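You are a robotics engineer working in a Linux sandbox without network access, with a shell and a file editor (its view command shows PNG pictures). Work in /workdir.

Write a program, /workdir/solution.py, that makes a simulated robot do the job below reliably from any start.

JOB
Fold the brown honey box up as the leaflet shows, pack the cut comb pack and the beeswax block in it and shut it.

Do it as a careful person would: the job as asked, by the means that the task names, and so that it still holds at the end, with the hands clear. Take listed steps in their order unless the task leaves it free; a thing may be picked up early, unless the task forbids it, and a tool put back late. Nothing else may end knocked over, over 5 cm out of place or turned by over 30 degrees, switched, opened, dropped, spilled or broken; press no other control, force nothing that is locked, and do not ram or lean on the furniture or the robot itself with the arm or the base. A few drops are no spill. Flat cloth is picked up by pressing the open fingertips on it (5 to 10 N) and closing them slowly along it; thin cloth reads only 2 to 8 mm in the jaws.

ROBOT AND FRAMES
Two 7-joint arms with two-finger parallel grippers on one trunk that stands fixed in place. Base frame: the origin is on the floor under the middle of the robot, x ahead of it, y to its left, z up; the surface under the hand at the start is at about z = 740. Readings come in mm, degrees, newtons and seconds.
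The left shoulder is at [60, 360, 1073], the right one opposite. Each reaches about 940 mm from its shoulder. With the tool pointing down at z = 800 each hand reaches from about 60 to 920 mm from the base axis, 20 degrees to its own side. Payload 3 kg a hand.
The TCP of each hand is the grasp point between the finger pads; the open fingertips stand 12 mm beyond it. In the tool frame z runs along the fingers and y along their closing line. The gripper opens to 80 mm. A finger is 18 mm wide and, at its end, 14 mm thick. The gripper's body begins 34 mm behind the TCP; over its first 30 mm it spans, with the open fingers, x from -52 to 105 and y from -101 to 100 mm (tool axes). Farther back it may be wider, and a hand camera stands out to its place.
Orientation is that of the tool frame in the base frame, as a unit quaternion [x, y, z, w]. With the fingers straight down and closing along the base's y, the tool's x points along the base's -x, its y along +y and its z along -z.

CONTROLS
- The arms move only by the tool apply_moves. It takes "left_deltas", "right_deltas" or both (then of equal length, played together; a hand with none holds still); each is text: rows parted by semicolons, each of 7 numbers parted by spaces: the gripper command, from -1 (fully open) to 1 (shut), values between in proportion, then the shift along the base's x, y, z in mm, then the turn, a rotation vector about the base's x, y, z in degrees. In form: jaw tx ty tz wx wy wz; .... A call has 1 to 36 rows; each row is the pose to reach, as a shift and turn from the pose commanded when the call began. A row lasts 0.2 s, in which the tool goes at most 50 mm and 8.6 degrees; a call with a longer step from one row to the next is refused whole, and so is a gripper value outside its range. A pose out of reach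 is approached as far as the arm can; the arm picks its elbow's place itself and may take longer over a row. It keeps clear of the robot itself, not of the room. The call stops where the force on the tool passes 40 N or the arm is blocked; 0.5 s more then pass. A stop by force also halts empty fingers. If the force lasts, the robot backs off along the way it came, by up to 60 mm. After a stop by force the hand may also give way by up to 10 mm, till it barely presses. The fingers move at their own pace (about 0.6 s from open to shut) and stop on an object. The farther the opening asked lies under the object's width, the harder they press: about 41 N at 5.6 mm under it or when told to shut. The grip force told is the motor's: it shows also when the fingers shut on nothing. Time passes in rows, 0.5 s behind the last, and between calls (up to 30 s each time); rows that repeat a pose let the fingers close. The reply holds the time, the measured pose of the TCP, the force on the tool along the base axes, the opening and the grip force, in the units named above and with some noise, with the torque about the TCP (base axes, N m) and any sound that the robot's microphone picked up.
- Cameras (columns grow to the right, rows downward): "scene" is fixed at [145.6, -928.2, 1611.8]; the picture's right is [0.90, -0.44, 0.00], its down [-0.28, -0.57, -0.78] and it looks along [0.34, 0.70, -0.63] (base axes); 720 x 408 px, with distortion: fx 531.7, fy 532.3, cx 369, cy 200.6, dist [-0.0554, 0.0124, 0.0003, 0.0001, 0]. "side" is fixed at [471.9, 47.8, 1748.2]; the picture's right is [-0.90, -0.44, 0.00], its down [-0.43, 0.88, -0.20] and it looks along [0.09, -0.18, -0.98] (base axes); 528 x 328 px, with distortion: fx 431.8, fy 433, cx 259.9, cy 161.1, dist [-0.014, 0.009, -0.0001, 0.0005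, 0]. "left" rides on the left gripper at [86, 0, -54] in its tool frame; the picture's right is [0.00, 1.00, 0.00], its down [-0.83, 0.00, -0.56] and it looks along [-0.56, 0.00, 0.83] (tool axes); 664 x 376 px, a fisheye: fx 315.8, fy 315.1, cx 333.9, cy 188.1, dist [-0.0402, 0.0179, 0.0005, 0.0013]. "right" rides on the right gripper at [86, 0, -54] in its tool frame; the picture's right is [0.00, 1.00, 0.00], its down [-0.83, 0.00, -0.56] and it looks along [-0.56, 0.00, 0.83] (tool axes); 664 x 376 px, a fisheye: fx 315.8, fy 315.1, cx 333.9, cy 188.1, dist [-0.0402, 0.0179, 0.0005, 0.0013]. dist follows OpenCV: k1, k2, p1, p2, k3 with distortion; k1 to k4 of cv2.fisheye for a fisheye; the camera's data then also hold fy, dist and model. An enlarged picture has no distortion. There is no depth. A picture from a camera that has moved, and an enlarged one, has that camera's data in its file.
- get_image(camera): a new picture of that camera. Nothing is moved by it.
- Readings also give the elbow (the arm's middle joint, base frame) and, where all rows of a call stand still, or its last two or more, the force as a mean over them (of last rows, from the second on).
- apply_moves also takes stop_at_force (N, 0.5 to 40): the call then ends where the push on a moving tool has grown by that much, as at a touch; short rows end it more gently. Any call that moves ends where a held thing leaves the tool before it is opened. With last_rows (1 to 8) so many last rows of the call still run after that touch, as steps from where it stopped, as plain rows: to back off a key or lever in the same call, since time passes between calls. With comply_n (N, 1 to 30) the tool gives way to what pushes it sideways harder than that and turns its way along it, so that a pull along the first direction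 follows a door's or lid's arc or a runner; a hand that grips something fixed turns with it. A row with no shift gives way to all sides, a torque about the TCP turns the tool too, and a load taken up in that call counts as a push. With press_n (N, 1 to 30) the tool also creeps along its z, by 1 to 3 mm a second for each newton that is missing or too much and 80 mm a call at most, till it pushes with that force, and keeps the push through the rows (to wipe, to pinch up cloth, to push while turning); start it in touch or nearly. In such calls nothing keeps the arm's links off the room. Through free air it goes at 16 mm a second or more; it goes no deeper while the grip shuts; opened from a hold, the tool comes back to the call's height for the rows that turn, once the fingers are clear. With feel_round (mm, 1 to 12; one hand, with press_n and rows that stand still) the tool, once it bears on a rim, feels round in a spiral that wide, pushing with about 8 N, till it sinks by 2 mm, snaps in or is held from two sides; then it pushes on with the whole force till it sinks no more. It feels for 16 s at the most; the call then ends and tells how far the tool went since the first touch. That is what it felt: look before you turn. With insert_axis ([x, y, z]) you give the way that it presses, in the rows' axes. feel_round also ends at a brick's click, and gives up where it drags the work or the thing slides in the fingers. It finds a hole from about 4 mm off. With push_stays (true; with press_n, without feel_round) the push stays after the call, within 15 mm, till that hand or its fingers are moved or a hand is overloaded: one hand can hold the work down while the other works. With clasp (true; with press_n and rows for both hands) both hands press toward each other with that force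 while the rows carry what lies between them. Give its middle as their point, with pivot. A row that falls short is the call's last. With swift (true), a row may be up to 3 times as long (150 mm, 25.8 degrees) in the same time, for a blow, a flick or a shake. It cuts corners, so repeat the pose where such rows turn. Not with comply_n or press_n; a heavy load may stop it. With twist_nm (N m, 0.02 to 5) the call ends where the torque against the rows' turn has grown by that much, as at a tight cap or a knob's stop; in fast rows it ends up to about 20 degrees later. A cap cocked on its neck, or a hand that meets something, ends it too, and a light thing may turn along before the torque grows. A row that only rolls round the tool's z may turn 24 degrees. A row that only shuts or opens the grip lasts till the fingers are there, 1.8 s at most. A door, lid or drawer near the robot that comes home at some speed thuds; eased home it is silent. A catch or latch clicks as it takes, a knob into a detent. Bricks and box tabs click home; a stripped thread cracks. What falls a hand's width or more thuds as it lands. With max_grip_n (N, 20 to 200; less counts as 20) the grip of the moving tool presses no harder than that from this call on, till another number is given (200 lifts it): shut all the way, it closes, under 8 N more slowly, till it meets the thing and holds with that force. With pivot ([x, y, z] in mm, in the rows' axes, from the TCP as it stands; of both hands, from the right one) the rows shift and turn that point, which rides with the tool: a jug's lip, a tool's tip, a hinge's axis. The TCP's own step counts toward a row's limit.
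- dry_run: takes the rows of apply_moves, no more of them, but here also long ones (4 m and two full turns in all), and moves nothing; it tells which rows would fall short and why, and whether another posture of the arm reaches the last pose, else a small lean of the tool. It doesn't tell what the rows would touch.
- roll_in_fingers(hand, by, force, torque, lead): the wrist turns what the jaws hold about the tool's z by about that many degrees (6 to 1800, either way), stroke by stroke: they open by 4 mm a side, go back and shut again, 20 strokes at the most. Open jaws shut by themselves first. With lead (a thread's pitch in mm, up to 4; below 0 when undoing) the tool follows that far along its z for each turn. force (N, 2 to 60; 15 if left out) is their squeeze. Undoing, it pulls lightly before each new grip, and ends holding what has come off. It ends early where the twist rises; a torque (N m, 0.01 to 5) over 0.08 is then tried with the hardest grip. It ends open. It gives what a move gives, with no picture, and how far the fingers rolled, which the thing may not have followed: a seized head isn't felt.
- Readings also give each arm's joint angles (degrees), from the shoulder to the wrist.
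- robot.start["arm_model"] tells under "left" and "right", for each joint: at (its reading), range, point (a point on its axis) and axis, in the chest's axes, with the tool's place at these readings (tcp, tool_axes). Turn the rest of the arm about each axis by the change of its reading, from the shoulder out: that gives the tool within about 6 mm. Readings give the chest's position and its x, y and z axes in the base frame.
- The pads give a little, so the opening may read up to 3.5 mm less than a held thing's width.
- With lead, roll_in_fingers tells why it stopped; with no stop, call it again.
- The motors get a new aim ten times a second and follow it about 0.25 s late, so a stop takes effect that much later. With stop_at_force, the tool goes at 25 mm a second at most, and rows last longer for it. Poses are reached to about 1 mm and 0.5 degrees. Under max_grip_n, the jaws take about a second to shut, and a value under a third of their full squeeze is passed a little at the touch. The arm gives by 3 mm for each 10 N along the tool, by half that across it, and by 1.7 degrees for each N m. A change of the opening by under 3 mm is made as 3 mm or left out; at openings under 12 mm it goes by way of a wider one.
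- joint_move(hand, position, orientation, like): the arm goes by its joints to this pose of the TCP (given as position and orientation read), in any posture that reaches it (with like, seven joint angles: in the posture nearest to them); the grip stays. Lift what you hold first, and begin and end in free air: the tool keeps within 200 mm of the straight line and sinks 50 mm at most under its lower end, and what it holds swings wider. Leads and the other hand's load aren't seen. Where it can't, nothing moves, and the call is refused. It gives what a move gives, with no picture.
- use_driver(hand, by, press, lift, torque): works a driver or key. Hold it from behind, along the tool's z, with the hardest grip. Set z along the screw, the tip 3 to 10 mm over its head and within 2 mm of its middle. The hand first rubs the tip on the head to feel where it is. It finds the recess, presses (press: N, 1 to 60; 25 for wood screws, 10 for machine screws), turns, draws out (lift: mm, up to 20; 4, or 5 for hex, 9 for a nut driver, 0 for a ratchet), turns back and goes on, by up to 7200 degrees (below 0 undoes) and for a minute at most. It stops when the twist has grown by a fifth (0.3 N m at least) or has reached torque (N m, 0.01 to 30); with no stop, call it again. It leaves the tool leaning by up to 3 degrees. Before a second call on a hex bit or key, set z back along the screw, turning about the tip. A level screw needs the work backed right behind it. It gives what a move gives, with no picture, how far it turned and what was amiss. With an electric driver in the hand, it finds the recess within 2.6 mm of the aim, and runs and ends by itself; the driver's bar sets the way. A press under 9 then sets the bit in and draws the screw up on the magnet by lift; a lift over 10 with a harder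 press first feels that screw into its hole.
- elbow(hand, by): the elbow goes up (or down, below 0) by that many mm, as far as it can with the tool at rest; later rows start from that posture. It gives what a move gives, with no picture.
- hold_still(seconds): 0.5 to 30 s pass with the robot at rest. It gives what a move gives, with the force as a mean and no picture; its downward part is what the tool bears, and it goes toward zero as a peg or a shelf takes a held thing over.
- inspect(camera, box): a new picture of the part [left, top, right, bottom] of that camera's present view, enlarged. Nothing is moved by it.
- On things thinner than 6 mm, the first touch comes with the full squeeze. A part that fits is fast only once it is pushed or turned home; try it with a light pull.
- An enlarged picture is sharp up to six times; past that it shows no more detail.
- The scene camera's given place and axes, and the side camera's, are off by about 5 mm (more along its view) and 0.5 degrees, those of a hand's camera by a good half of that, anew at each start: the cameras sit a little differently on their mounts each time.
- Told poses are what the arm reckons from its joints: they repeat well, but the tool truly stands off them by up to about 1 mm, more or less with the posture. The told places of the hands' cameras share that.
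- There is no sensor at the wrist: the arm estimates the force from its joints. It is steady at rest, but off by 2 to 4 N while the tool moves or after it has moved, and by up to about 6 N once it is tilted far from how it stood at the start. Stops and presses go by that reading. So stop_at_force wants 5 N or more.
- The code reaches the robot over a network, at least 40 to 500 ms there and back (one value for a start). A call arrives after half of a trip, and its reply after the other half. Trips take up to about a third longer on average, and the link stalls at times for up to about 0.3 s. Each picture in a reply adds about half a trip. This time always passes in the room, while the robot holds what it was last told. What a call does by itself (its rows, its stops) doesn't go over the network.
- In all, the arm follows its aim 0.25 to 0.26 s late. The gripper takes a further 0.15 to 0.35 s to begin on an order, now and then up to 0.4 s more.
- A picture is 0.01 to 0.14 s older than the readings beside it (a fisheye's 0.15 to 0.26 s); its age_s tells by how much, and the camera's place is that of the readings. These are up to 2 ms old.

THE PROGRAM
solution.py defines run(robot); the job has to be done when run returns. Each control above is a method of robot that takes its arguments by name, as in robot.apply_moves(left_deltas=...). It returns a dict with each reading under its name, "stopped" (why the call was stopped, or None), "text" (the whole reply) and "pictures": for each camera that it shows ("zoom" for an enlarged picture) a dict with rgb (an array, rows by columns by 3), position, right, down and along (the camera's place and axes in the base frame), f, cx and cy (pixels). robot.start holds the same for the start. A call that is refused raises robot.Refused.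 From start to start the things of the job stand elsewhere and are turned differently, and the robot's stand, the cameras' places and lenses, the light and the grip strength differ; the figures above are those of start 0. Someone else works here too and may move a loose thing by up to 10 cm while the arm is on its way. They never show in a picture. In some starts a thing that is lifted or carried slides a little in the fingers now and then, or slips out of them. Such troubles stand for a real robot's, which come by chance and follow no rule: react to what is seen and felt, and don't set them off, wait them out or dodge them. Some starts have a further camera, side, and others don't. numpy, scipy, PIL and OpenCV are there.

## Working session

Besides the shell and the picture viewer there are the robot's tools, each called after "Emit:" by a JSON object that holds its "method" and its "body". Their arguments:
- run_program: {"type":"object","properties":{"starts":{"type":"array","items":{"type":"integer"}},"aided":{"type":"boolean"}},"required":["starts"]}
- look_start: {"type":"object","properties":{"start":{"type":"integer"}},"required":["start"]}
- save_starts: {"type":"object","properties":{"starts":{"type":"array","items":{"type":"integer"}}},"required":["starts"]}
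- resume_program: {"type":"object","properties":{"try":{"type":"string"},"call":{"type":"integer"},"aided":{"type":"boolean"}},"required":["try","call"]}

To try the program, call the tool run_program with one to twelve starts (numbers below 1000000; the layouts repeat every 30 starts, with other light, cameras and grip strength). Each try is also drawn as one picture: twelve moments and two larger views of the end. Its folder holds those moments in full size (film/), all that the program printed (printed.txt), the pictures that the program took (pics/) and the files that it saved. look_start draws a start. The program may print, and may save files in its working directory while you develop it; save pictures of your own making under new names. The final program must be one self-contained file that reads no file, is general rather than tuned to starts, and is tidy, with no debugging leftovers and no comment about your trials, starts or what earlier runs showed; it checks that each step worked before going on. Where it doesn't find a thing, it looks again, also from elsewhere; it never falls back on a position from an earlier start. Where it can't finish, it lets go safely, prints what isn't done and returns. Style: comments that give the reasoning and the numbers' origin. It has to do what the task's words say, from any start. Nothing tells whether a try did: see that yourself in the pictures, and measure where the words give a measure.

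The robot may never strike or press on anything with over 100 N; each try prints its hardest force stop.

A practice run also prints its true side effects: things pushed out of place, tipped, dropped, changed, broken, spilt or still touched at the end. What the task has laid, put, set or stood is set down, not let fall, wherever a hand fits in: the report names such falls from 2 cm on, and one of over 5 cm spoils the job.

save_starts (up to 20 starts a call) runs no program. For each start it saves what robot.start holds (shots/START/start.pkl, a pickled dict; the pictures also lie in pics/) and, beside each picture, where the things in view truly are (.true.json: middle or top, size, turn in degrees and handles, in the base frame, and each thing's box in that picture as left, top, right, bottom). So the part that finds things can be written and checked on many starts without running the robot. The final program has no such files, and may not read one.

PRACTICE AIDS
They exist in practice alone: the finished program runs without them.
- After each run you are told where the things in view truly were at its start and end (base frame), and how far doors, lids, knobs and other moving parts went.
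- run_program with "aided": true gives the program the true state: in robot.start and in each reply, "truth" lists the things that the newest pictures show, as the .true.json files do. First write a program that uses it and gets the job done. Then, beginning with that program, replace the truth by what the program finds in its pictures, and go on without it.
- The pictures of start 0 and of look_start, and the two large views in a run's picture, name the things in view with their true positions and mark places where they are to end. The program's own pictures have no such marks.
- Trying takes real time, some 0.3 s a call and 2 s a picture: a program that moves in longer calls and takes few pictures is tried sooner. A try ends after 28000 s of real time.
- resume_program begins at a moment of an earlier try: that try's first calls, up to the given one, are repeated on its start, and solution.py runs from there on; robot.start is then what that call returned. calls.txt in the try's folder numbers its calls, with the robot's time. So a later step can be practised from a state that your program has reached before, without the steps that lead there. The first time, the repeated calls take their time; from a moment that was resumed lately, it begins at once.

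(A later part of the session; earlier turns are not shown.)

Emit:
{"method": "run_program", "body": {"starts": [94,95,96,97,98,99,100,101,102,103,104,105]}}

```text
start 94: the program ran to its end; ended at 1529 s after 609 calls; force stops 1, the hardest at 40 N; side effects: none; picture: runs/075_start94/film.png
truly, at the start (base frame, mm): brown honey box middle [445.0, -176.0, 741.0], turned -86.0 degrees; cut comb pack middle [444.0, 139.0, 750.0], turned -93.0 degrees; brown honey box inside top [447.0, -176.0, 743.0], turned -86.0 degrees; beeswax block middle [389.0, -361.0, 748.0], turned 20.0 degrees; brown honey box left back ear middle [522.0, -73.0, 741.0], turned to 0.0 degrees (shut 90.0, open 0.0); brown honey box left lid wing middle [603.0, -77.0, 741.0], turned to 0.0 degrees (shut 90.0, open 0.0); brown honey box left side middle [439.0, -78.0, 741.0], turned to 0.0 degrees (shut 90.0, open 0.0); brown honey box back wall middle [529.0, -170.0, 741.0], turned to -0.0 degrees (shut 90.0, open 0.0); brown honey box lid middle [606.0, -165.0, 741.0], turned to -0.0 degrees (shut 90.0, open 0.0); brown honey box left front ear middle [354.0, -83.0, 741.0], turned to -0.0 degrees (shut 90.0, open 0.0); brown honey box right side middle [452.0, -274.0, 741.0], turned to 0.0 degrees (shut 90.0, open 0.0); brown honey box lid flap middle [680.0, -160.0, 741.0], turned to 0.0 degrees (shut 90.0, open 0.0); brown honey box right back ear middle [534.0, -268.0, 741.0], turned to 0.0 degrees (shut 90.0, open 0.0); brown honey box right front ear middle [367.0, -279.0, 741.0], turned to -0.0 degrees (shut 90.0, open 0.0); brown honey box front wall middle [362.0, -181.0, 741.0], turned to -0.0 degrees (shut 90.0, open 0.0); brown honey box right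 lid wing middle [615.0, -253.0, 741.0], turned to 0.0 degrees (shut 90.0, open 0.0)
truly, at the end (base frame, mm): brown honey box middle [477.0, -61.0, 741.0], turned -1.0 degrees; cut comb pack middle [440.0, -55.0, 753.0], turned -91.0 degrees; brown honey box inside top [477.0, -60.0, 743.0], turned -1.0 degrees; beeswax block middle [499.0, -56.0, 751.0], turned 89.0 degrees; brown honey box wall top middle [476.0, -120.0, 785.0], turned to 86.8 degrees (shut 90.0, open 0.0); brown honey box left front ear middle [427.0, -119.0, 763.0], turned to 89.5 degrees (shut 90.0, open 0.0); brown honey box front wall middle [476.0, -123.0, 763.0], turned to 89.3 degrees (shut 90.0, open 0.0); brown honey box inner wall middle [476.0, -116.0, 764.0], turned to 92.3 degrees (shut 90.0, open 0.0); brown honey box lid flap middle [476.0, -111.0, 769.0], turned to 87.1 degrees (shut 90.0, open 0.0); brown honey box right front ear middle [526.0, -121.0, 763.0], turned to 89.5 degrees (shut 90.0, open 0.0); brown honey box lid middle [477.0, -54.0, 785.0], turned to 92.2 degrees (shut 90.0, open 0.0); brown honey box left side middle [401.0, -60.0, 763.0], turned to 89.8 degrees (shut 90.0, open 0.0); brown honey box left lid wing middle [407.0, -56.0, 770.0], turned to 94.8 degrees (shut 90.0, open 0.0)
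truly, parts that move: brown honey box left back ear turns from 90 (shut) to 0 (open) degrees: 0 at the start, -31.9 to 160.9 on the way, 89.3 at the end; brown honey box left lid wing turns from 90 (shut) to 0 (open) degrees: 0 at the start, 0 to 162.7 on the way, 94.8 at the end; brown honey box left side turns from 90 (shut) to 0 (open) degrees: 0 at the start, 0 to 149.5 on the way, 89.8 at the end; brown honey box back wall turns from 90 (shut) to 0 (open) degrees: -0 at the start, -0.4 to 90.7 on the way, 87 at the end; brown honey box lid turns from 90 (shut) to 0 (open) degrees: -0 at the start, -2.1 to 92.8 on the way, 92.2 at the end; brown honey box left front ear turns from 90 (shut) to 0 (open) degrees: -0 at the start, -31.3 to 151.8 on the way, 89.5 at the end; brown honey box right side turns from 90 (shut) to 0 (open) degrees: 0 at the start, 0 to 146.4 on the way, 89.5 at the end; brown honey box lid flap turns from 90 (shut) to 0 (open) degrees: 0 at the start, 0 to 130.5 on the way, 87.1 at the end
setting the comb pack aside: no grip on the comb pack
folding the right wing: stopped in row 4 (left hand): the force on the tool passed its limit at 40 N (the readings are from after the stop); the commanded pose is now the measured one
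The box is folded, packed and shut.

start 95: the program ran to its end; ended at 1512 s after 594 calls; force stops 1, the hardest at 40 N; side effects: none; picture: runs/075_start95/film.png
truly, at the start (base frame, mm): brown honey box middle [481.0, -61.0, 741.0], turned -90.0 degrees; cut comb pack middle [527.0, 220.0, 750.0], turned -14.0 degrees; brown honey box inside top [483.0, -61.0, 743.0], turned -90.0 degrees; beeswax block middle [529.0, -323.0, 748.0], turned 92.0 degrees; brown honey box left side middle [481.0, 37.0, 741.0], turned to 0.0 degrees (shut 90.0, open 0.0); brown honey box left back ear middle [563.0, 38.0, 741.0], turned to 0.0 degrees (shut 90.0, open 0.0); brown honey box left front ear middle [395.0, 37.0, 741.0], turned to -0.0 degrees (shut 90.0, open 0.0); brown honey box left lid wing middle [645.0, 28.0, 741.0], turned to 0.0 degrees (shut 90.0, open 0.0); brown honey box back wall middle [565.0, -60.0, 741.0], turned to -0.0 degrees (shut 90.0, open 0.0); brown honey box front wall middle [398.0, -61.0, 741.0], turned to -0.0 degrees (shut 90.0, open 0.0); brown honey box wall top middle [373.0, -62.0, 741.0], turned to -0.0 degrees (shut 90.0, open 0.0); brown honey box right back ear middle [565.0, -158.0, 741.0], turned to 0.0 degrees (shut 90.0, open 0.0); brown honey box lid middle [643.0, -60.0, 741.0], turned to -0.0 degrees (shut 90.0, open 0.0); brown honey box right lid wing middle [646.0, -147.0, 741.0], turned to 0.0 degrees (shut 90.0, open 0.0); brown honey box inner wall middle [349.0, -62.0, 741.0], turned to 0.0 degrees (shut 90.0, open 0.0); brown honey box right side middle [482.0, -159.0, 741.0], turned to 0.0 degrees (shut 90.0, open 0.0)
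truly, at the end (base frame, mm): brown honey box middle [475.0, -68.0, 741.0], turned 3.0 degrees; cut comb pack middle [437.0, -64.0, 753.0], turned -87.0 degrees; brown honey box inside top [475.0, -66.0, 743.0], turned 3.0 degrees; beeswax block middle [496.0, -61.0, 751.0], turned 93.0 degrees; brown honey box wall top middle [478.0, -126.0, 785.0], turned to 86.9 degrees (shut 90.0, open 0.0); brown honey box left front ear middle [428.0, -128.0, 763.0], turned to 89.5 degrees (shut 90.0, open 0.0); brown honey box front wall middle [478.0, -129.0, 763.0], turned to 89.3 degrees (shut 90.0, open 0.0); brown honey box inner wall middle [477.0, -122.0, 764.0], turned to 92.1 degrees (shut 90.0, open 0.0); brown honey box lid flap middle [477.0, -118.0, 767.0], turned to 86.5 degrees (shut 90.0, open 0.0); brown honey box right front ear middle [527.0, -124.0, 763.0], turned to 89.5 degrees (shut 90.0, open 0.0); brown honey box left side middle [398.0, -71.0, 763.0], turned to 89.5 degrees (shut 90.0, open 0.0); brown honey box left lid wing middle [404.0, -66.0, 769.0], turned to 95.8 degrees (shut 90.0, open 0.0); brown honey box lid middle [474.0, -60.0, 784.0], turned to 93.0 degrees (shut 90.0, open 0.0)
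truly, parts that move: brown honey box left side turns from 90 (shut) to 0 (open) degrees: 0 at the start, 0 to 148.8 on the way, 89.5 at the end; brown honey box left back ear turns from 90 (shut) to 0 (open) degrees: 0 at the start, -29 to 148.8 on the way, 89.3 at the end; brown honey box left front ear turns from 90 (shut) to 0 (open) degrees: -0 at the start, -28.4 to 149.6 on the way, 89.5 at the end; brown honey box left lid wing turns from 90 (shut) to 0 (open) degrees: 0 at the start, 0 to 164.3 on the way, 95.8 at the end; brown honey box back wall turns from 90 (shut) to 0 (open) degrees: -0 at the start, -0.3 to 90.6 on the way, 87 at the end; brown honey box front wall turns from 90 (shut) to 0 (open) degrees: -0 at the start, -0.1 to 96.1 on the way, 89.3 at the end; brown honey box wall top turns from 90 (shut) to 0 (open) degrees: -0 at the start, -0.5 to 88.1 on the way, 86.9 at the end; brown honey box right back ear turns from 90 (shut) to 0 (open) degrees: 0 at the start, -25.8 to 146.6 on the way, 89.3 at the end
lifting the right side: stopped in row 22 (right hand): the force on the tool passed its limit at 40 N (the readings are from after the stop); the commanded pose is now the measured one
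The box is folded, packed and shut.

start 96: the program ran to its end; ended at 1414 s after 631 calls; force stops 2, the hardest at 40 N; side effects: none; picture: runs/075_start96/film.png
truly, at the start (base frame, mm): brown honey box middle [562.0, 153.0, 741.0], turned 74.0 degrees; cut comb pack middle [342.0, 330.0, 750.0], turned -36.0 degrees; brown honey box inside top [560.0, 154.0, 743.0], turned 74.0 degrees; beeswax block middle [426.0, -185.0, 748.0], turned -56.0 degrees; leaflet middle [851.0, -20.0, 873.0], turned -90.0 degrees; brown honey box right side middle [589.0, 248.0, 741.0], turned to 0.0 degrees (shut 90.0, open 0.0); brown honey box right back ear middle [509.0, 270.0, 741.0], turned to 0.0 degrees (shut 90.0, open 0.0); brown honey box left front ear middle [618.0, 36.0, 741.0], turned to -0.0 degrees (shut 90.0, open 0.0); brown honey box right front ear middle [671.0, 225.0, 741.0], turned to -0.0 degrees (shut 90.0, open 0.0); brown honey box right lid wing middle [428.0, 282.0, 741.0], turned to 0.0 degrees (shut 90.0, open 0.0); brown honey box left side middle [536.0, 59.0, 741.0], turned to 0.0 degrees (shut 90.0, open 0.0); brown honey box back wall middle [482.0, 176.0, 741.0], turned to -0.0 degrees (shut 90.0, open 0.0); brown honey box inner wall middle [690.0, 117.0, 741.0], turned to 0.0 degrees (shut 90.0, open 0.0); brown honey box front wall middle [642.0, 131.0, 741.0], turned to -0.0 degrees (shut 90.0, open 0.0); brown honey box wall top middle [666.0, 124.0, 741.0], turned to -0.0 degrees (shut 90.0, open 0.0); brown honey box lid middle [407.0, 197.0, 741.0], turned to -0.0 degrees (shut 90.0, open 0.0)
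truly, at the end (base frame, mm): brown honey box middle [468.0, -55.0, 741.0], turned 2.0 degrees; cut comb pack middle [430.0, -51.0, 753.0], turned -87.0 degrees; brown honey box inside top [468.0, -53.0, 743.0], turned 2.0 degrees; beeswax block middle [488.0, -50.0, 751.0], turned -88.0 degrees; brown honey box wall top middle [470.0, -113.0, 785.0], turned to 85.2 degrees (shut 90.0, open 0.0); brown honey box left front ear middle [421.0, -115.0, 763.0], turned to 89.5 degrees (shut 90.0, open 0.0); brown honey box front wall middle [470.0, -117.0, 763.0], turned to 89.3 degrees (shut 90.0, open 0.0); brown honey box inner wall middle [470.0, -109.0, 764.0], turned to 93.8 degrees (shut 90.0, open 0.0); brown honey box lid flap middle [470.0, -105.0, 766.0], turned to 85.9 degrees (shut 90.0, open 0.0); brown honey box right front ear middle [520.0, -111.0, 763.0], turned to 89.5 degrees (shut 90.0, open 0.0); brown honey box left side middle [391.0, -58.0, 763.0], turned to 89.5 degrees (shut 90.0, open 0.0)
truly, parts that move: brown honey box right side turns from 90 (shut) to 0 (open) degrees: 0 at the start, 0 to 148.5 on the way, 89.7 at the end; brown honey box right back ear turns from 90 (shut) to 0 (open) degrees: 0 at the start, -27.8 to 151 on the way, 89.3 at the end; brown honey box left front ear turns from 90 (shut) to 0 (open) degrees: -0 at the start, -29.7 to 150.1 on the way, 89.5 at the end; brown honey box right front ear turns from 90 (shut) to 0 (open) degrees: -0 at the start, -27.8 to 142.5 on the way, 89.5 at the end; brown honey box right lid wing turns from 90 (shut) to 0 (open) degrees: 0 at the start, 0 to 160.9 on the way, 90.5 at the end; brown honey box left side turns from 90 (shut) to 0 (open) degrees: 0 at the start, 0 to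 149.1 on the way, 89.5 at the end; brown honey box back wall turns from 90 (shut) to 0 (open) degrees: -0 at the start, -0.3 to 90.6 on the way, 87.1 at the end; brown honey box inner wall turns from 90 (shut) to 0 (open) degrees: 0 at the start, 0 to 121.5 on the way, 93.8 at the end
lifting the left side: stopped in row 22 (right hand): the force on the tool passed its limit at 40 N (the readings are from after the stop); the commanded pose is now the measured one
lifting the left side: stopped in row 1 (right hand): the force on the tool passed its limit at 40 N (the readings are from after the stop); the commanded pose is now the measured one
locking the front wall: right hand out of reach, approached as far as the arm can: row 1 (row 1: the arm can't take that pose from this posture; short by 0.0 mm and 4.0 degrees)
The box is folded, packed and shut.

start 97: the program ran to its end; ended at 1431 s after 632 calls; force stops 0; side effects: none; picture: runs/075_start97/film.png
truly, at the start (base frame, mm): brown honey box middle [477.0, 108.0, 741.0], turned 118.0 degrees; cut comb pack middle [516.0, 340.0, 750.0], turned 128.0 degrees; brown honey box inside top [475.0, 107.0, 743.0], turned 118.0 degrees; beeswax block middle [451.0, -145.0, 748.0], turned -134.0 degrees; brown honey box left side middle [523.0, 22.0, 741.0], turned to 0.0 degrees (shut 90.0, open 0.0); brown honey box left back ear middle [450.0, -17.0, 741.0], turned to 0.0 degrees (shut 90.0, open 0.0); brown honey box left front ear middle [598.0, 62.0, 741.0], turned to -0.0 degrees (shut 90.0, open 0.0); brown honey box left lid wing middle [374.0, -47.0, 741.0], turned to 0.0 degrees (shut 90.0, open 0.0); brown honey box right front ear middle [505.0, 235.0, 741.0],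 turned to -0.0 degrees (shut 90.0, open 0.0); lid middle [870.0, -260.0, 832.0], turned -78.0 degrees; leaflet middle [809.0, 86.0, 873.0], turned -86.0 degrees; brown honey box back wall middle [403.0, 69.0, 741.0], turned to -0.0 degrees (shut 90.0, open 0.0); brown honey box right side middle [430.0, 194.0, 741.0], turned to 0.0 degrees (shut 90.0, open 0.0); brown honey box front wall middle [550.0, 147.0, 741.0], turned to -0.0 degrees (shut 90.0, open 0.0); brown honey box lid middle [335.0, 32.0, 741.0], turned to -0.0 degrees (shut 90.0, open 0.0); honey jar middle [870.0, -260.0, 788.0], turned -78.0 degrees
truly, at the end (base frame, mm): brown honey box middle [477.0, -51.0, 741.0], turned 0.0 degrees; cut comb pack middle [439.0, -48.0, 753.0], turned 91.0 degrees; brown honey box inside top [477.0, -49.0, 743.0], turned 0.0 degrees; beeswax block middle [498.0, -46.0, 751.0], turned -90.0 degrees; brown honey box wall top middle [477.0, -109.0, 785.0], turned to 86.4 degrees (shut 90.0, open 0.0); brown honey box left front ear middle [427.0, -109.0, 763.0], turned to 89.5 degrees (shut 90.0, open 0.0); brown honey box front wall middle [477.0, -112.0, 763.0], turned to 89.3 degrees (shut 90.0, open 0.0); brown honey box inner wall middle [477.0, -105.0, 764.0], turned to 92.6 degrees (shut 90.0, open 0.0); brown honey box lid flap middle [477.0, -101.0, 763.0], turned to 84.6 degrees (shut 90.0, open 0.0); brown honey box right front ear middle [526.0, -109.0, 763.0], turned to 89.5 degrees (shut 90.0, open 0.0)
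truly, parts that move: brown honey box left side turns from 90 (shut) to 0 (open) degrees: 0 at the start, 0 to 149.5 on the way, 89.9 at the end; brown honey box left back ear turns from 90 (shut) to 0 (open) degrees: 0 at the start, -31.9 to 159.5 on the way, 89.6 at the end; brown honey box left front ear turns from 90 (shut) to 0 (open) degrees: -0 at the start, -31.3 to 146.5 on the way, 89.5 at the end; brown honey box left lid wing turns from 90 (shut) to 0 (open) degrees: 0 at the start, 0 to 156.7 on the way, 91.8 at the end; brown honey box right front ear turns from 90 (shut) to 0 (open) degrees: -0 at the start, -26.2 to 145.1 on the way, 89.5 at the end; brown honey box back wall turns from 90 (shut) to 0 (open) degrees: -0 at the start, -0.4 to 90.7 on the way, 87.2 at the end; brown honey box right side turns from 90 (shut) to 0 (open) degrees: 0 at the start, 0 to 147.7 on the way, 89.7 at the end; brown honey box front wall turns from 90 (shut) to 0 (open) degrees: -0 at the start, -0.1 to 95.6 on the way, 89.3 at the end
The box is folded, packed and shut.

start 98: the program ran to its end; ended at 1681 s after 674 calls; force stops 2, the hardest at 40 N; side effects: none; picture: runs/075_start98/film.png
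truly, at the start (base frame, mm): brown honey box middle [639.0, 39.0, 741.0], turned 140.0 degrees; cut comb pack middle [649.0, 354.0, 750.0], turned -29.0 degrees; brown honey box inside top [638.0, 38.0, 743.0], turned 140.0 degrees; beeswax block middle [573.0, -239.0, 748.0], turned 68.0 degrees; brown honey box left lid wing middle [601.0, -143.0, 741.0], turned to 0.0 degrees (shut 90.0, open 0.0); brown honey box right front ear middle [620.0, 168.0, 741.0], turned to -0.0 degrees (shut 90.0, open 0.0); brown honey box left back ear middle [661.0, -87.0, 741.0], turned to 0.0 degrees (shut 90.0, open 0.0); brown honey box lid flap middle [488.0, -140.0, 741.0], turned to 0.0 degrees (shut 90.0, open 0.0); brown honey box right side middle [564.0, 103.0, 741.0], turned to 0.0 degrees (shut 90.0, open 0.0); brown honey box lid middle [535.0, -84.0, 741.0], turned to -0.0 degrees (shut 90.0, open 0.0); brown honey box inner wall middle [725.0, 141.0, 741.0], turned to 0.0 degrees (shut 90.0, open 0.0); brown honey box wall top middle [709.0, 122.0, 741.0], turned to -0.0 degrees (shut 90.0, open 0.0); brown honey box front wall middle [693.0, 103.0, 741.0], turned to -0.0 degrees (shut 90.0, open 0.0); brown honey box back wall middle [586.0, -24.0, 741.0], turned to -0.0 degrees (shut 90.0, open 0.0); brown honey box left side middle [715.0, -24.0, 741.0], turned to 0.0 degrees (shut 90.0, open 0.0); brown honey box right back ear middle [511.0, 39.0, 741.0], turned to 0.0 degrees (shut 90.0, open 0.0)
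truly, at the end (base frame, mm): brown honey box middle [532.0, -53.0, 741.0], turned 2.0 degrees; cut comb pack middle [494.0, -52.0, 753.0], turned -88.0 degrees; brown honey box inside top [532.0, -52.0, 743.0], turned 2.0 degrees; beeswax block middle [553.0, -48.0, 751.0], turned 92.0 degrees; brown honey box left front ear middle [485.0, -114.0, 763.0], turned to 89.5 degrees (shut 90.0, open 0.0); brown honey box wall top middle [534.0, -112.0, 785.0], turned to 85.2 degrees (shut 90.0, open 0.0); brown honey box front wall middle [534.0, -115.0, 763.0], turned to 89.3 degrees (shut 90.0, open 0.0); brown honey box inner wall middle [534.0, -108.0, 764.0], turned to 93.8 degrees (shut 90.0, open 0.0); brown honey box lid flap middle [534.0, -104.0, 766.0], turned to 85.8 degrees (shut 90.0, open 0.0); brown honey box right front ear middle [584.0, -110.0, 763.0], turned to 89.5 degrees (shut 90.0, open 0.0)
truly, parts that move: brown honey box left lid wing turns from 90 (shut) to 0 (open) degrees: 0 at the start, 0 to 162.2 on the way, 94.7 at the end; brown honey box right front ear turns from 90 (shut) to 0 (open) degrees: -0 at the start, -25.5 to 143 on the way, 89.5 at the end; brown honey box left back ear turns from 90 (shut) to 0 (open) degrees: 0 at the start, -28.3 to 154.4 on the way, 89.3 at the end; brown honey box lid flap turns from 90 (shut) to 0 (open) degrees: 0 at the start, 0 to 130.6 on the way, 85.8 at the end; brown honey box right side turns from 90 (shut) to 0 (open) degrees: 0 at the start, 0 to 147.5 on the way, 89.6 at the end; brown honey box lid turns from 90 (shut) to 0 (open) degrees: -0 at the start, -2.1 to 93.8 on the way, 93.7 at the end; brown honey box inner wall turns from 90 (shut) to 0 (open) degrees: 0 at the start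, -0.3 to 121.5 on the way, 93.8 at the end; brown honey box wall top turns from 90 (shut) to 0 (open) degrees: -0 at the start, -0.5 to 87.3 on the way, 85.2 at the end
folding the back ears: stopped in row 23 (right hand): the force on the tool passed its limit at 40 N (the readings are from after the stop); the commanded pose is now the measured one
folding the flap: stopped in row 8 (left hand): the force on the tool passed its limit at 40 N (the readings are from after the stop); the commanded pose is now the measured one
The box is folded, packed and shut.

start 99: the program ran to its end; ended at 1357 s after 605 calls; force stops 1, the hardest at 40 N; side effects: none; picture: runs/075_start99/film.png
truly, at the start (base frame, mm): brown honey box middle [619.0, 63.0, 741.0], turned -89.0 degrees; cut comb pack middle [568.0, 324.0, 750.0], turned -132.0 degrees; brown honey box inside top [620.0, 63.0, 743.0], turned -89.0 degrees; beeswax block middle [708.0, -135.0, 748.0], turned 52.0 degrees; brown honey box right side middle [621.0, -35.0, 741.0], turned to 0.0 degrees (shut 90.0, open 0.0); brown honey box right back ear middle [703.0, -33.0, 741.0], turned to 0.0 degrees (shut 90.0, open 0.0); brown honey box right front ear middle [535.0, -36.0, 741.0], turned to -0.0 degrees (shut 90.0, open 0.0); brown honey box right lid wing middle [784.0, -21.0, 741.0], turned to 0.0 degrees (shut 90.0, open 0.0); brown honey box left front ear middle [531.0, 160.0, 741.0], turned to -0.0 degrees (shut 90.0, open 0.0); brown honey box left side middle [617.0, 162.0, 741.0], turned to 0.0 degrees (shut 90.0, open 0.0); brown honey box left back ear middle [699.0, 163.0, 741.0], turned to 0.0 degrees (shut 90.0, open 0.0); brown honey box back wall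 middle [702.0, 65.0, 741.0], turned to -0.0 degrees (shut 90.0, open 0.0); lid middle [1020.0, -310.0, 832.0], turned -78.0 degrees; brown honey box front wall middle [535.0, 62.0, 741.0], turned to -0.0 degrees (shut 90.0, open 0.0); brown honey box lid middle [780.0, 67.0, 741.0], turned to -0.0 degrees (shut 90.0, open 0.0); brown honey box wall top middle [511.0, 61.0, 741.0], turned to -0.0 degrees (shut 90.0, open 0.0)
truly, at the end (base frame, mm): brown honey box middle [539.0, -51.0, 741.0], turned 0.0 degrees; cut comb pack middle [501.0, -47.0, 753.0], turned -90.0 degrees; brown honey box inside top [539.0, -50.0, 743.0], turned 0.0 degrees; beeswax block middle [560.0, -45.0, 751.0], turned 90.0 degrees; brown honey box left front ear middle [490.0, -110.0, 763.0], turned to 89.5 degrees (shut 90.0, open 0.0); brown honey box wall top middle [539.0, -110.0, 785.0], turned to 86.0 degrees (shut 90.0, open 0.0); brown honey box front wall middle [539.0, -113.0, 763.0], turned to 89.3 degrees (shut 90.0, open 0.0); brown honey box inner wall middle [539.0, -106.0, 764.0], turned to 93.0 degrees (shut 90.0, open 0.0); brown honey box lid flap middle [539.0, -102.0, 767.0], turned to 86.5 degrees (shut 90.0, open 0.0); brown honey box right front ear middle [589.0, -110.0, 763.0], turned to 89.5 degrees (shut 90.0, open 0.0)
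truly, parts that move: brown honey box right side turns from 90 (shut) to 0 (open) degrees: 0 at the start, 0 to 147.6 on the way, 89.8 at the end; brown honey box right back ear turns from 90 (shut) to 0 (open) degrees: 0 at the start, -26.2 to 152.2 on the way, 89.3 at the end; brown honey box right front ear turns from 90 (shut) to 0 (open) degrees: -0 at the start, -25.7 to 145.9 on the way, 89.5 at the end; brown honey box right lid wing turns from 90 (shut) to 0 (open) degrees: 0 at the start, 0 to 158.7 on the way, 90.4 at the end; brown honey box left front ear turns from 90 (shut) to 0 (open) degrees: -0 at the start, -29.5 to 152.6 on the way, 89.5 at the end; brown honey box left side turns from 90 (shut) to 0 (open) degrees: 0 at the start, 0 to 149.1 on the way, 89.5 at the end; brown honey box left back ear turns from 90 (shut) to 0 (open) degrees: 0 at the start, -30.1 to 146.3 on the way, 89.3 at the end; brown honey box back wall turns from 90 (shut) to 0 (open) degrees: -0 at the start, -0.8 to 90.6 on the way, 87.1 at the end
folding the flap: stopped in row 8 (left hand): the force on the tool passed its limit at 40 N (the readings are from after the stop); the commanded pose is now the measured one
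The box is folded, packed and shut.

start 100: the program ran to its end; ended at 180 s after 92 calls; force stops 0; side effects: none; picture: runs/075_start100/film.png
truly, at the start (base frame, mm): brown honey box middle [540.0, 204.0, 741.0], turned 62.0 degrees; cut comb pack middle [707.0, 337.0, 750.0], turned -136.0 degrees; brown honey box inside top [538.0, 205.0, 743.0], turned 62.0 degrees; beeswax block middle [474.0, -95.0, 748.0], turned -139.0 degrees; brown honey box left front ear middle [568.0, 78.0, 741.0], turned to -0.0 degrees (shut 90.0, open 0.0); brown honey box left side middle [493.0, 118.0, 741.0], turned to 0.0 degrees (shut 90.0, open 0.0); brown honey box left back ear middle [420.0, 157.0, 741.0], turned to 0.0 degrees (shut 90.0, open 0.0); brown honey box front wall middle [613.0, 165.0, 741.0], turned to -0.0 degrees (shut 90.0, open 0.0); brown honey box wall top middle [635.0, 153.0, 741.0], turned to -0.0 degrees (shut 90.0, open 0.0); brown honey box inner wall middle [656.0, 141.0, 741.0], turned to -0.0 degrees (shut 90.0, open 0.0); brown honey box left lid wing middle [354.0, 205.0, 741.0], turned to 0.0 degrees (shut 90.0, open 0.0); brown honey box back wall middle [466.0, 244.0, 741.0], turned to -0.0 degrees (shut 90.0, open 0.0)
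truly, at the end (base frame, mm): brown honey box middle [548.0, 223.0, 741.0], turned 62.0 degrees; cut comb pack middle [470.0, -403.0, 750.0], turned -91.0 degrees; brown honey box inside top [547.0, 223.0, 743.0], turned 62.0 degrees; beeswax block middle [600.0, -400.0, 748.0], turned -90.0 degrees; brown honey box right lid wing middle [444.0, 376.0, 742.0], turned to 0.0 degrees (shut 90.0, open 0.0); brown honey box lid flap middle [340.0, 331.0, 741.0], turned to -0.0 degrees (shut 90.0, open 0.0); brown honey box right back ear middle [520.0, 347.0, 742.0], turned to 0.1 degrees (shut 90.0, open 0.0); brown honey box lid middle [405.0, 297.0, 742.0], turned to -0.0 degrees (shut 90.0, open 0.0); brown honey box back wall middle [475.0, 261.0, 742.0], turned to 0.0 degrees (shut 90.0, open 0.0); brown honey box right side middle [594.0, 310.0, 742.0], turned to 0.1 degrees (shut 90.0, open 0.0); brown honey box left lid wing middle [362.0, 220.0, 742.0], turned to -0.0 degrees (shut 90.0, open 0.0); brown honey box left back ear middle [432.0, 178.0, 755.0], turned to 0.1 degrees (shut 90.0, open 0.0); brown honey box right front ear middle [669.0, 270.0, 742.0], turned to 0.0 degrees (shut 90.0, open 0.0); brown honey box left side middle [505.0, 139.0, 755.0], turned to 37.4 degrees (shut 90.0, open 0.0); brown honey box front wall middle [622.0, 184.0, 742.0], turned to 0.0 degrees (shut 90.0, open 0.0); brown honey box wall top middle [644.0, 173.0, 742.0], turned to -0.0 degrees (shut 90.0, open 0.0)
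truly, parts that move: brown honey box left front ear turns from 90 (shut) to 0 (open) degrees: -0 at the start, -0 to -0 on the way, 0 at the end; brown honey box left side turns from 90 (shut) to 0 (open) degrees: 0 at the start, 0 to 69.4 on the way, 37.4 at the end; brown honey box left back ear turns from 90 (shut) to 0 (open) degrees: 0 at the start, 0 to 0.1 on the way, 0.1 at the end; brown honey box front wall turns from 90 (shut) to 0 (open) degrees: -0 at the start, -0 to -0 on the way, 0 at the end; brown honey box wall top turns from 90 (shut) to 0 (open) degrees: -0 at the start, -0 to -0 on the way, -0 at the end; brown honey box inner wall turns from 90 (shut) to 0 (open) degrees: -0 at the start, -0 to -0 on the way, -0 at the end; brown honey box left lid wing turns from 90 (shut) to 0 (open) degrees: 0 at the start, 0 to 0 on the way, -0 at the end; brown honey box back wall turns from 90 (shut) to 0 (open) degrees: -0 at the start, -0 to 0.2 on the way, 0 at the end
lifting the left side: right hand out of reach, approached as far as the arm can: row 4 (row 4: the arm is stretched; short by 5.0 mm and 0.0 degrees)
bringing the blank to the work place: right hand out of reach, approached as far as the arm can: row 19 (row 19: the arm is stretched; short by 6.0 mm and 0.0 degrees)
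Stopped: right hand out of reach, approached as far as the arm can: row 19 (row 19: the arm is stretched; short by 5.0 mm and 0.0 degrees). Not done: clear the work place, fold the sides up, fold the ears in, roll and lock the front wall, raise the back wall, fold the wings and the flap, pack the goods, shut the lid.

start 101: the program ran to its end; ended at 1526 s after 639 calls; force stops 1, the hardest at 40 N; side effects: none; picture: runs/075_start101/film.png
truly, at the start (base frame, mm): brown honey box middle [520.0, 70.0, 741.0], turned -161.0 degrees; cut comb pack middle [321.0, 114.0, 750.0], turned 140.0 degrees; brown honey box inside top [521.0, 69.0, 743.0], turned -161.0 degrees; beeswax block middle [379.0, -272.0, 748.0], turned -4.0 degrees; lid middle [870.0, -360.0, 832.0], turned -78.0 degrees; brown honey box lid flap middle [595.0, -152.0, 741.0], turned to 0.0 degrees (shut 90.0, open 0.0); brown honey box left front ear middle [585.0, 182.0, 741.0], turned to -0.0 degrees (shut 90.0, open 0.0); brown honey box inner wall middle [477.0, 196.0, 741.0], turned to 0.0 degrees (shut 90.0, open 0.0); brown honey box wall top middle [485.0, 173.0, 741.0], turned to -0.0 degrees (shut 90.0, open 0.0); brown honey box front wall middle [493.0, 149.0, 741.0], turned to -0.0 degrees (shut 90.0, open 0.0); leaflet middle [806.0, -30.0, 873.0], turned -88.0 degrees; brown honey box lid middle [572.0, -83.0, 741.0], turned to -0.0 degrees (shut 90.0, open 0.0); honey jar middle [870.0, -360.0, 788.0], turned -78.0 degrees; lid middle [850.0, -470.0, 832.0], turned -110.0 degrees; brown honey box left lid wing middle [656.0, -57.0, 741.0], turned to 0.0 degrees (shut 90.0, open 0.0); brown honey box left side middle [613.0, 102.0, 741.0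], turned to 0.0 degrees (shut 90.0, open 0.0)
truly, at the end (base frame, mm): brown honey box middle [474.0, -69.0, 741.0], turned 1.0 degrees; cut comb pack middle [438.0, -67.0, 753.0], turned 91.0 degrees; brown honey box inside top [474.0, -67.0, 743.0], turned 1.0 degrees; beeswax block middle [496.0, -64.0, 751.0], turned 91.0 degrees; brown honey box wall top middle [474.0, -128.0, 785.0], turned to 85.4 degrees (shut 90.0, open 0.0); brown honey box left front ear middle [425.0, -128.0, 763.0], turned to 89.5 degrees (shut 90.0, open 0.0); brown honey box front wall middle [474.0, -131.0, 763.0], turned to 89.3 degrees (shut 90.0, open 0.0); brown honey box inner wall middle [474.0, -124.0, 764.0], turned to 93.6 degrees (shut 90.0, open 0.0); brown honey box lid flap middle [474.0, -119.0, 765.0], turned to 85.6 degrees (shut 90.0, open 0.0); brown honey box right front ear middle [524.0, -127.0, 763.0], turned to 89.5 degrees (shut 90.0, open 0.0); brown honey box lid middle [474.0, -62.0, 783.0], turned to 93.9 degrees (shut 90.0, open 0.0); brown honey box left side middle [397.0, -70.0, 763.0], turned to 89.6 degrees (shut 90.0, open 0.0); brown honey box left lid wing middle [403.0, -65.0, 768.0], turned to 95.4 degrees (shut 90.0, open 0.0)
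truly, parts that move: brown honey box lid flap turns from 90 (shut) to 0 (open) degrees: 0 at the start, 0 to 123.3 on the way, 85.6 at the end; brown honey box left front ear turns from 90 (shut) to 0 (open) degrees: -0 at the start, -30.9 to 148.9 on the way, 89.5 at the end; brown honey box inner wall turns from 90 (shut) to 0 (open) degrees: 0 at the start, -0.3 to 121.7 on the way, 93.6 at the end; brown honey box wall top turns from 90 (shut) to 0 (open) degrees: -0 at the start, -0.5 to 87.5 on the way, 85.4 at the end; brown honey box front wall turns from 90 (shut) to 0 (open) degrees: -0 at the start, -0 to 95.7 on the way, 89.3 at the end; brown honey box lid turns from 90 (shut) to 0 (open) degrees: -0 at the start, -2 to 93.9 on the way, 93.9 at the end; brown honey box left lid wing turns from 90 (shut) to 0 (open) degrees: 0 at the start, 0 to 163.5 on the way, 95.4 at the end; brown honey box left side turns from 90 (shut) to 0 (open) degrees: 0 at the start, 0 to 149.4 on the way, 89.6 at the end
setting the comb pack aside: stopped in row 14 (right hand): the held thing left the tool; the commanded pose is now the measured one
folding the right wing: stopped in row 4 (left hand): the force on the tool passed its limit at 40 N (the readings are from after the stop); the commanded pose is now the measured one
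packing the wax block: stopped in row 5 (right hand): the held thing left the tool; the commanded pose is now the measured one
The box is folded, packed and shut.

start 102: the program ran to its end; ended at 1441 s after 577 calls; force stops 1, the hardest at 40 N; side effects: none; picture: runs/075_start102/film.png
truly, at the start (base frame, mm): brown honey box middle [400.0, 83.0, 741.0], turned -69.0 degrees; cut comb pack middle [327.0, 283.0, 750.0], turned -98.0 degrees; brown honey box inside top [401.0, 83.0, 743.0], turned -69.0 degrees; beeswax block middle [424.0, -177.0, 748.0], turned 12.0 degrees; brown honey box left lid wing middle [521.0, 224.0, 741.0], turned to 0.0 degrees (shut 90.0, open 0.0); brown honey box left back ear middle [442.0, 204.0, 741.0], turned to 0.0 degrees (shut 90.0, open 0.0); brown honey box lid middle [550.0, 141.0, 741.0], turned to -0.0 degrees (shut 90.0, open 0.0); brown honey box left side middle [364.0, 174.0, 741.0], turned to 0.0 degrees (shut 90.0, open 0.0); brown honey box lid flap middle [619.0, 167.0, 741.0], turned to 0.0 degrees (shut 90.0, open 0.0); brown honey box back wall middle [477.0, 113.0, 741.0], turned to -0.0 degrees (shut 90.0, open 0.0); brown honey box right back ear middle [512.0, 21.0, 741.0], turned to 0.0 degrees (shut 90.0, open 0.0); brown honey box left front ear middle [285.0, 144.0, 741.0], turned to -0.0 degrees (shut 90.0, open 0.0); brown honey box right lid wing middle [584.0, 60.0, 741.0], turned to 0.0 degrees (shut 90.0, open 0.0); brown honey box right side middle [435.0, -9.0, 741.0], turned to 0.0 degrees (shut 90.0, open 0.0); lid middle [870.0, -310.0, 832.0], turned -78.0 degrees; brown honey box front wall middle [322.0, 53.0, 741.0], turned to -0.0 degrees (shut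 90.0, open 0.0)
truly, at the end (base frame, mm): brown honey box middle [458.0, -59.0, 741.0], turned -2.0 degrees; cut comb pack middle [420.0, -55.0, 753.0], turned -91.0 degrees; brown honey box inside top [458.0, -57.0, 743.0], turned -2.0 degrees; beeswax block middle [479.0, -55.0, 751.0], turned 88.0 degrees; brown honey box wall top middle [456.0, -117.0, 785.0], turned to 84.9 degrees (shut 90.0, open 0.0); brown honey box front wall middle [456.0, -121.0, 763.0], turned to 89.3 degrees (shut 90.0, open 0.0); brown honey box left front ear middle [406.0, -115.0, 763.0], turned to 89.5 degrees (shut 90.0, open 0.0); brown honey box inner wall middle [456.0, -113.0, 764.0], turned to 94.1 degrees (shut 90.0, open 0.0); brown honey box lid flap middle [456.0, -109.0, 766.0], turned to 85.7 degrees (shut 90.0, open 0.0); brown honey box right front ear middle [505.0, -119.0, 763.0], turned to 89.5 degrees (shut 90.0, open 0.0); brown honey box lid middle [458.0, -52.0, 784.0], turned to 93.8 degrees (shut 90.0, open 0.0)
truly, parts that move: brown honey box left lid wing turns from 90 (shut) to 0 (open) degrees: 0 at the start, 0 to 160 on the way, 93.3 at the end; brown honey box left back ear turns from 90 (shut) to 0 (open) degrees: 0 at the start, -29.6 to 155 on the way, 89.3 at the end; brown honey box lid turns from 90 (shut) to 0 (open) degrees: -0 at the start, -2.1 to 93.8 on the way, 93.8 at the end; brown honey box left side turns from 90 (shut) to 0 (open) degrees: 0 at the start, 0 to 148.9 on the way, 89.6 at the end; brown honey box lid flap turns from 90 (shut) to 0 (open) degrees: 0 at the start, 0 to 126.2 on the way, 85.7 at the end; brown honey box back wall turns from 90 (shut) to 0 (open) degrees: -0 at the start, -0.3 to 90.7 on the way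, 87.1 at the end; brown honey box right back ear turns from 90 (shut) to 0 (open) degrees: 0 at the start, -25.8 to 153.1 on the way, 89.3 at the end; brown honey box left front ear turns from 90 (shut) to 0 (open) degrees: -0 at the start, -29 to 148.5 on the way, 89.5 at the end
lifting the right side: stopped in row 4 (right hand): the force on the tool passed its limit at 40 N (the readings are from after the stop); the commanded pose is now the measured one
locking the front wall: right hand out of reach, approached as far as the arm can: row 3 (row 3: the arm would meet the other arm; short by 7.0 mm and 0.0 degrees)
The box is folded, packed and shut.

start 103: the program ran to its end; ended at 1426 s after 615 calls; force stops 1, the hardest at 40 N; side effects: none; picture: runs/075_start103/film.png
truly, at the start (base frame, mm): brown honey box middle [464.0, 21.0, 741.0], turned -169.0 degrees; cut comb pack middle [510.0, 227.0, 750.0], turned 134.0 degrees; brown honey box inside top [465.0, 19.0, 743.0], turned -169.0 degrees; beeswax block middle [393.0, -244.0, 748.0], turned -38.0 degrees; brown honey box lid flap middle [509.0, -209.0, 741.0], turned to 0.0 degrees (shut 90.0, open 0.0); leaflet middle [778.0, -126.0, 873.0], turned -104.0 degrees; brown honey box left lid wing middle [582.0, -123.0, 741.0], turned to 0.0 degrees (shut 90.0, open 0.0); brown honey box left front ear middle [544.0, 123.0, 741.0], turned to -0.0 degrees (shut 90.0, open 0.0); brown honey box inner wall middle [439.0, 151.0, 741.0], turned to 0.0 degrees (shut 90.0, open 0.0); brown honey box lid middle [495.0, -137.0, 741.0], turned to -0.0 degrees (shut 90.0, open 0.0); brown honey box wall top middle [444.0, 127.0, 741.0], turned to -0.0 degrees (shut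 90.0, open 0.0); brown honey box front wall middle [449.0, 103.0, 741.0], turned to -0.0 degrees (shut 90.0, open 0.0); brown honey box left back ear middle [576.0, -41.0, 741.0], turned to 0.0 degrees (shut 90.0, open 0.0); brown honey box right lid wing middle [410.0, -157.0, 741.0], turned to 0.0 degrees (shut 90.0, open 0.0); brown honey box back wall middle [480.0, -61.0, 741.0], turned to -0.0 degrees (shut 90.0, open 0.0); brown honey box left side middle [561.0, 40.0, 741.0], turned to 0.0 degrees (shut 90.0, open 0.0)
truly, at the end (base frame, mm): brown honey box middle [462.0, -62.0, 741.0], turned 0.0 degrees; cut comb pack middle [425.0, -59.0, 753.0], turned 91.0 degrees; brown honey box inside top [462.0, -60.0, 743.0], turned 0.0 degrees; beeswax block middle [484.0, -57.0, 751.0], turned -89.0 degrees; brown honey box wall top middle [463.0, -120.0, 785.0], turned to 85.2 degrees (shut 90.0, open 0.0); brown honey box front wall middle [463.0, -124.0, 763.0], turned to 89.3 degrees (shut 90.0, open 0.0); brown honey box left front ear middle [413.0, -121.0, 763.0], turned to 89.5 degrees (shut 90.0, open 0.0); brown honey box inner wall middle [463.0, -117.0, 764.0], turned to 93.8 degrees (shut 90.0, open 0.0); brown honey box lid flap middle [463.0, -112.0, 767.0], turned to 86.4 degrees (shut 90.0, open 0.0); brown honey box right front ear middle [512.0, -120.0, 763.0], turned to 89.5 degrees (shut 90.0, open 0.0); brown honey box lid middle [462.0, -55.0, 784.0], turned to 93.1 degrees (shut 90.0, open 0.0); brown honey box left side middle [386.0, -63.0, 763.0], turned to 89.6 degrees (shut 90.0, open 0.0); brown honey box left lid wing middle [392.0, -58.0, 769.0], turned to 95.1 degrees (shut 90.0, open 0.0)
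truly, parts that move: brown honey box lid flap turns from 90 (shut) to 0 (open) degrees: 0 at the start, 0 to 129 on the way, 86.4 at the end; brown honey box left lid wing turns from 90 (shut) to 0 (open) degrees: 0 at the start, 0 to 163.7 on the way, 95.1 at the end; brown honey box left front ear turns from 90 (shut) to 0 (open) degrees: -0 at the start, -30.5 to 148.4 on the way, 89.5 at the end; brown honey box inner wall turns from 90 (shut) to 0 (open) degrees: 0 at the start, -0.3 to 120.9 on the way, 93.8 at the end; brown honey box lid turns from 90 (shut) to 0 (open) degrees: -0 at the start, -2.1 to 93.1 on the way, 93.1 at the end; brown honey box wall top turns from 90 (shut) to 0 (open) degrees: -0 at the start, -0.5 to 87.1 on the way, 85.2 at the end; brown honey box front wall turns from 90 (shut) to 0 (open) degrees: -0 at the start, -0.1 to 96.1 on the way, 89.3 at the end; brown honey box left back ear turns from 90 (shut) to 0 (open) degrees: 0 at the start, -31.1 to 155 on the way, 89.3 at the end
The box is folded, packed and shut.

start 104: the program ran to its end; ended at 1527 s after 572 calls; force stops 0; side effects: none; picture: runs/075_start104/film.png
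truly, at the start (base frame, mm): brown honey box middle [489.0, 65.0, 741.0], turned -116.0 degrees; cut comb pack middle [482.0, 302.0, 750.0], turned -37.0 degrees; brown honey box inside top [490.0, 65.0, 743.0], turned -116.0 degrees; beeswax block middle [602.0, -247.0, 748.0], turned -179.0 degrees; brown honey box right lid wing middle [598.0, -85.0, 741.0], turned to 0.0 degrees (shut 90.0, open 0.0); brown honey box right back ear middle [521.0, -59.0, 741.0], turned to 0.0 degrees (shut 90.0, open 0.0); brown honey box lid middle [634.0, -5.0, 741.0], turned to -0.0 degrees (shut 90.0, open 0.0); brown honey box right side middle [446.0, -23.0, 741.0], turned to 0.0 degrees (shut 90.0, open 0.0); brown honey box back wall middle [564.0, 29.0, 741.0], turned to -0.0 degrees (shut 90.0, open 0.0); brown honey box left side middle [531.0, 154.0, 741.0], turned to 0.0 degrees (shut 90.0, open 0.0); brown honey box lid flap middle [700.0, -36.0, 741.0], turned to 0.0 degrees (shut 90.0, open 0.0); brown honey box left front ear middle [454.0, 191.0, 741.0], turned to -0.0 degrees (shut 90.0, open 0.0); brown honey box left back ear middle [606.0, 118.0, 741.0], turned to 0.0 degrees (shut 90.0, open 0.0); brown honey box left lid wing middle [675.0, 73.0, 741.0], turned to 0.0 degrees (shut 90.0, open 0.0); brown honey box right front ear middle [369.0, 14.0, 741.0], turned to -0.0 degrees (shut 90.0, open 0.0); leaflet middle [865.0, 147.0, 873.0], turned -83.0 degrees
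truly, at the end (base frame, mm): brown honey box middle [489.0, -64.0, 741.0], turned 0.0 degrees; cut comb pack middle [453.0, -60.0, 753.0], turned -89.0 degrees; brown honey box inside top [489.0, -63.0, 743.0], turned 0.0 degrees; beeswax block middle [511.0, -58.0, 751.0], turned -90.0 degrees; brown honey box wall top middle [489.0, -123.0, 785.0], turned to 86.9 degrees (shut 90.0, open 0.0); brown honey box left front ear middle [440.0, -123.0, 763.0], turned to 89.5 degrees (shut 90.0, open 0.0); brown honey box front wall middle [489.0, -126.0, 763.0], turned to 89.3 degrees (shut 90.0, open 0.0); brown honey box inner wall middle [489.0, -119.0, 764.0], turned to 92.1 degrees (shut 90.0, open 0.0); brown honey box lid flap middle [489.0, -115.0, 766.0], turned to 85.9 degrees (shut 90.0, open 0.0); brown honey box right front ear middle [539.0, -123.0, 763.0], turned to 89.5 degrees (shut 90.0, open 0.0); brown honey box left side middle [413.0, -64.0, 763.0], turned to 89.5 degrees (shut 90.0, open 0.0); brown honey box left lid wing middle [419.0, -60.0, 768.0], turned to 94.1 degrees (shut 90.0, open 0.0); brown honey box lid middle [489.0, -57.0, 784.0], turned to 93.6 degrees (shut 90.0, open 0.0)
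truly, parts that move: brown honey box right lid wing turns from 90 (shut) to 0 (open) degrees: 0 at the start, 0 to 158.3 on the way, 89.3 at the end; brown honey box right back ear turns from 90 (shut) to 0 (open) degrees: 0 at the start, -24.4 to 154 on the way, 89.4 at the end; brown honey box lid turns from 90 (shut) to 0 (open) degrees: -0 at the start, -2 to 93.6 on the way, 93.6 at the end; brown honey box right side turns from 90 (shut) to 0 (open) degrees: 0 at the start, 0 to 146.9 on the way, 89.5 at the end; brown honey box back wall turns from 90 (shut) to 0 (open) degrees: -0 at the start, -0.3 to 90.6 on the way, 87.1 at the end; brown honey box left side turns from 90 (shut) to 0 (open) degrees: 0 at the start, 0 to 148.8 on the way, 89.5 at the end; brown honey box lid flap turns from 90 (shut) to 0 (open) degrees: 0 at the start, 0 to 121.5 on the way, 85.9 at the end; brown honey box left front ear turns from 90 (shut) to 0 (open) degrees: -0 at the start, -28.7 to 151.2 on the way, 89.5 at the end
The box is folded, packed and shut.

start 105: the program ran to its end; ended at 1421 s after 623 calls; force stops 1, the hardest at 40 N; side effects: none; picture: runs/075_start105/film.png
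truly, at the start (base frame, mm): brown honey box middle [490.0, 56.0, 741.0], turned -107.0 degrees; cut comb pack middle [677.0, 151.0, 750.0], turned -176.0 degrees; brown honey box inside top [491.0, 55.0, 743.0], turned -107.0 degrees; beeswax block middle [422.0, -243.0, 748.0], turned -177.0 degrees; brown honey box left side middle [519.0, 149.0, 741.0], turned to 0.0 degrees (shut 90.0, open 0.0); brown honey box left back ear middle [598.0, 125.0, 741.0], turned to 0.0 degrees (shut 90.0, open 0.0); brown honey box left front ear middle [437.0, 175.0, 741.0], turned to -0.0 degrees (shut 90.0, open 0.0); brown honey box left lid wing middle [672.0, 91.0, 741.0], turned to 0.0 degrees (shut 90.0, open 0.0); brown honey box back wall middle [569.0, 31.0, 741.0], turned to -0.0 degrees (shut 90.0, open 0.0); brown honey box right back ear middle [539.0, -62.0, 741.0], turned to 0.0 degrees (shut 90.0, open 0.0); brown honey box front wall middle [410.0, 81.0, 741.0], turned to -0.0 degrees (shut 90.0, open 0.0); brown honey box right side middle [461.0, -38.0, 741.0], turned to 0.0 degrees (shut 90.0, open 0.0); brown honey box right lid wing middle [620.0, -77.0, 741.0], turned to 0.0 degrees (shut 90.0, open 0.0); brown honey box wall top middle [386.0, 88.0, 741.0], turned to -0.0 degrees (shut 90.0, open 0.0); brown honey box lid middle [644.0, 8.0, 741.0], turned to -0.0 degrees (shut 90.0, open 0.0); brown honey box inner wall middle [363.0, 95.0, 741.0], turned to 0.0 degrees (shut 90.0, open 0.0)
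truly, at the end (base frame, mm): brown honey box middle [491.0, -60.0, 741.0], turned 1.0 degrees; cut comb pack middle [454.0, -56.0, 753.0], turned -89.0 degrees; brown honey box inside top [491.0, -58.0, 743.0], turned 1.0 degrees; beeswax block middle [513.0, -55.0, 751.0], turned -89.0 degrees; brown honey box wall top middle [492.0, -118.0, 785.0], turned to 85.8 degrees (shut 90.0, open 0.0); brown honey box left front ear middle [442.0, -119.0, 763.0], turned to 89.5 degrees (shut 90.0, open 0.0); brown honey box front wall middle [492.0, -122.0, 763.0], turned to 89.3 degrees (shut 90.0, open 0.0); brown honey box inner wall middle [492.0, -114.0, 764.0], turned to 93.3 degrees (shut 90.0, open 0.0); brown honey box lid flap middle [492.0, -110.0, 765.0], turned to 85.6 degrees (shut 90.0, open 0.0); brown honey box right front ear middle [541.0, -118.0, 763.0], turned to 89.5 degrees (shut 90.0, open 0.0); brown honey box left side middle [415.0, -61.0, 763.0], turned to 89.6 degrees (shut 90.0, open 0.0); brown honey box left lid wing middle [421.0, -56.0, 768.0], turned to 95.6 degrees (shut 90.0, open 0.0)
truly, parts that move: brown honey box left side turns from 90 (shut) to 0 (open) degrees: 0 at the start, 0 to 148.8 on the way, 89.6 at the end; brown honey box left back ear turns from 90 (shut) to 0 (open) degrees: 0 at the start, -29.3 to 156.8 on the way, 89.4 at the end; brown honey box left front ear turns from 90 (shut) to 0 (open) degrees: -0 at the start, -28.7 to 153 on the way, 89.5 at the end; brown honey box left lid wing turns from 90 (shut) to 0 (open) degrees: 0 at the start, 0 to 163.7 on the way, 95.6 at the end; brown honey box back wall turns from 90 (shut) to 0 (open) degrees: -0 at the start, -0.3 to 90.7 on the way, 87.2 at the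 end; brown honey box right back ear turns from 90 (shut) to 0 (open) degrees: 0 at the start, -24.4 to 154.3 on the way, 89.7 at the end; brown honey box front wall turns from 90 (shut) to 0 (open) degrees: -0 at the start, -0.1 to 97.6 on the way, 89.3 at the end; brown honey box right side turns from 90 (shut) to 0 (open) degrees: 0 at the start, 0 to 146.9 on the way, 89.7 at the end
setting the wax block aside: stopped in row 8 (right hand): the held thing left the tool; the commanded pose is now the measured one
lifting the right side: stopped in row 4 (right hand): the force on the tool passed its limit at 40 N (the readings are from after the stop); the commanded pose is now the measured one
The box is folded, packed and shut.
```

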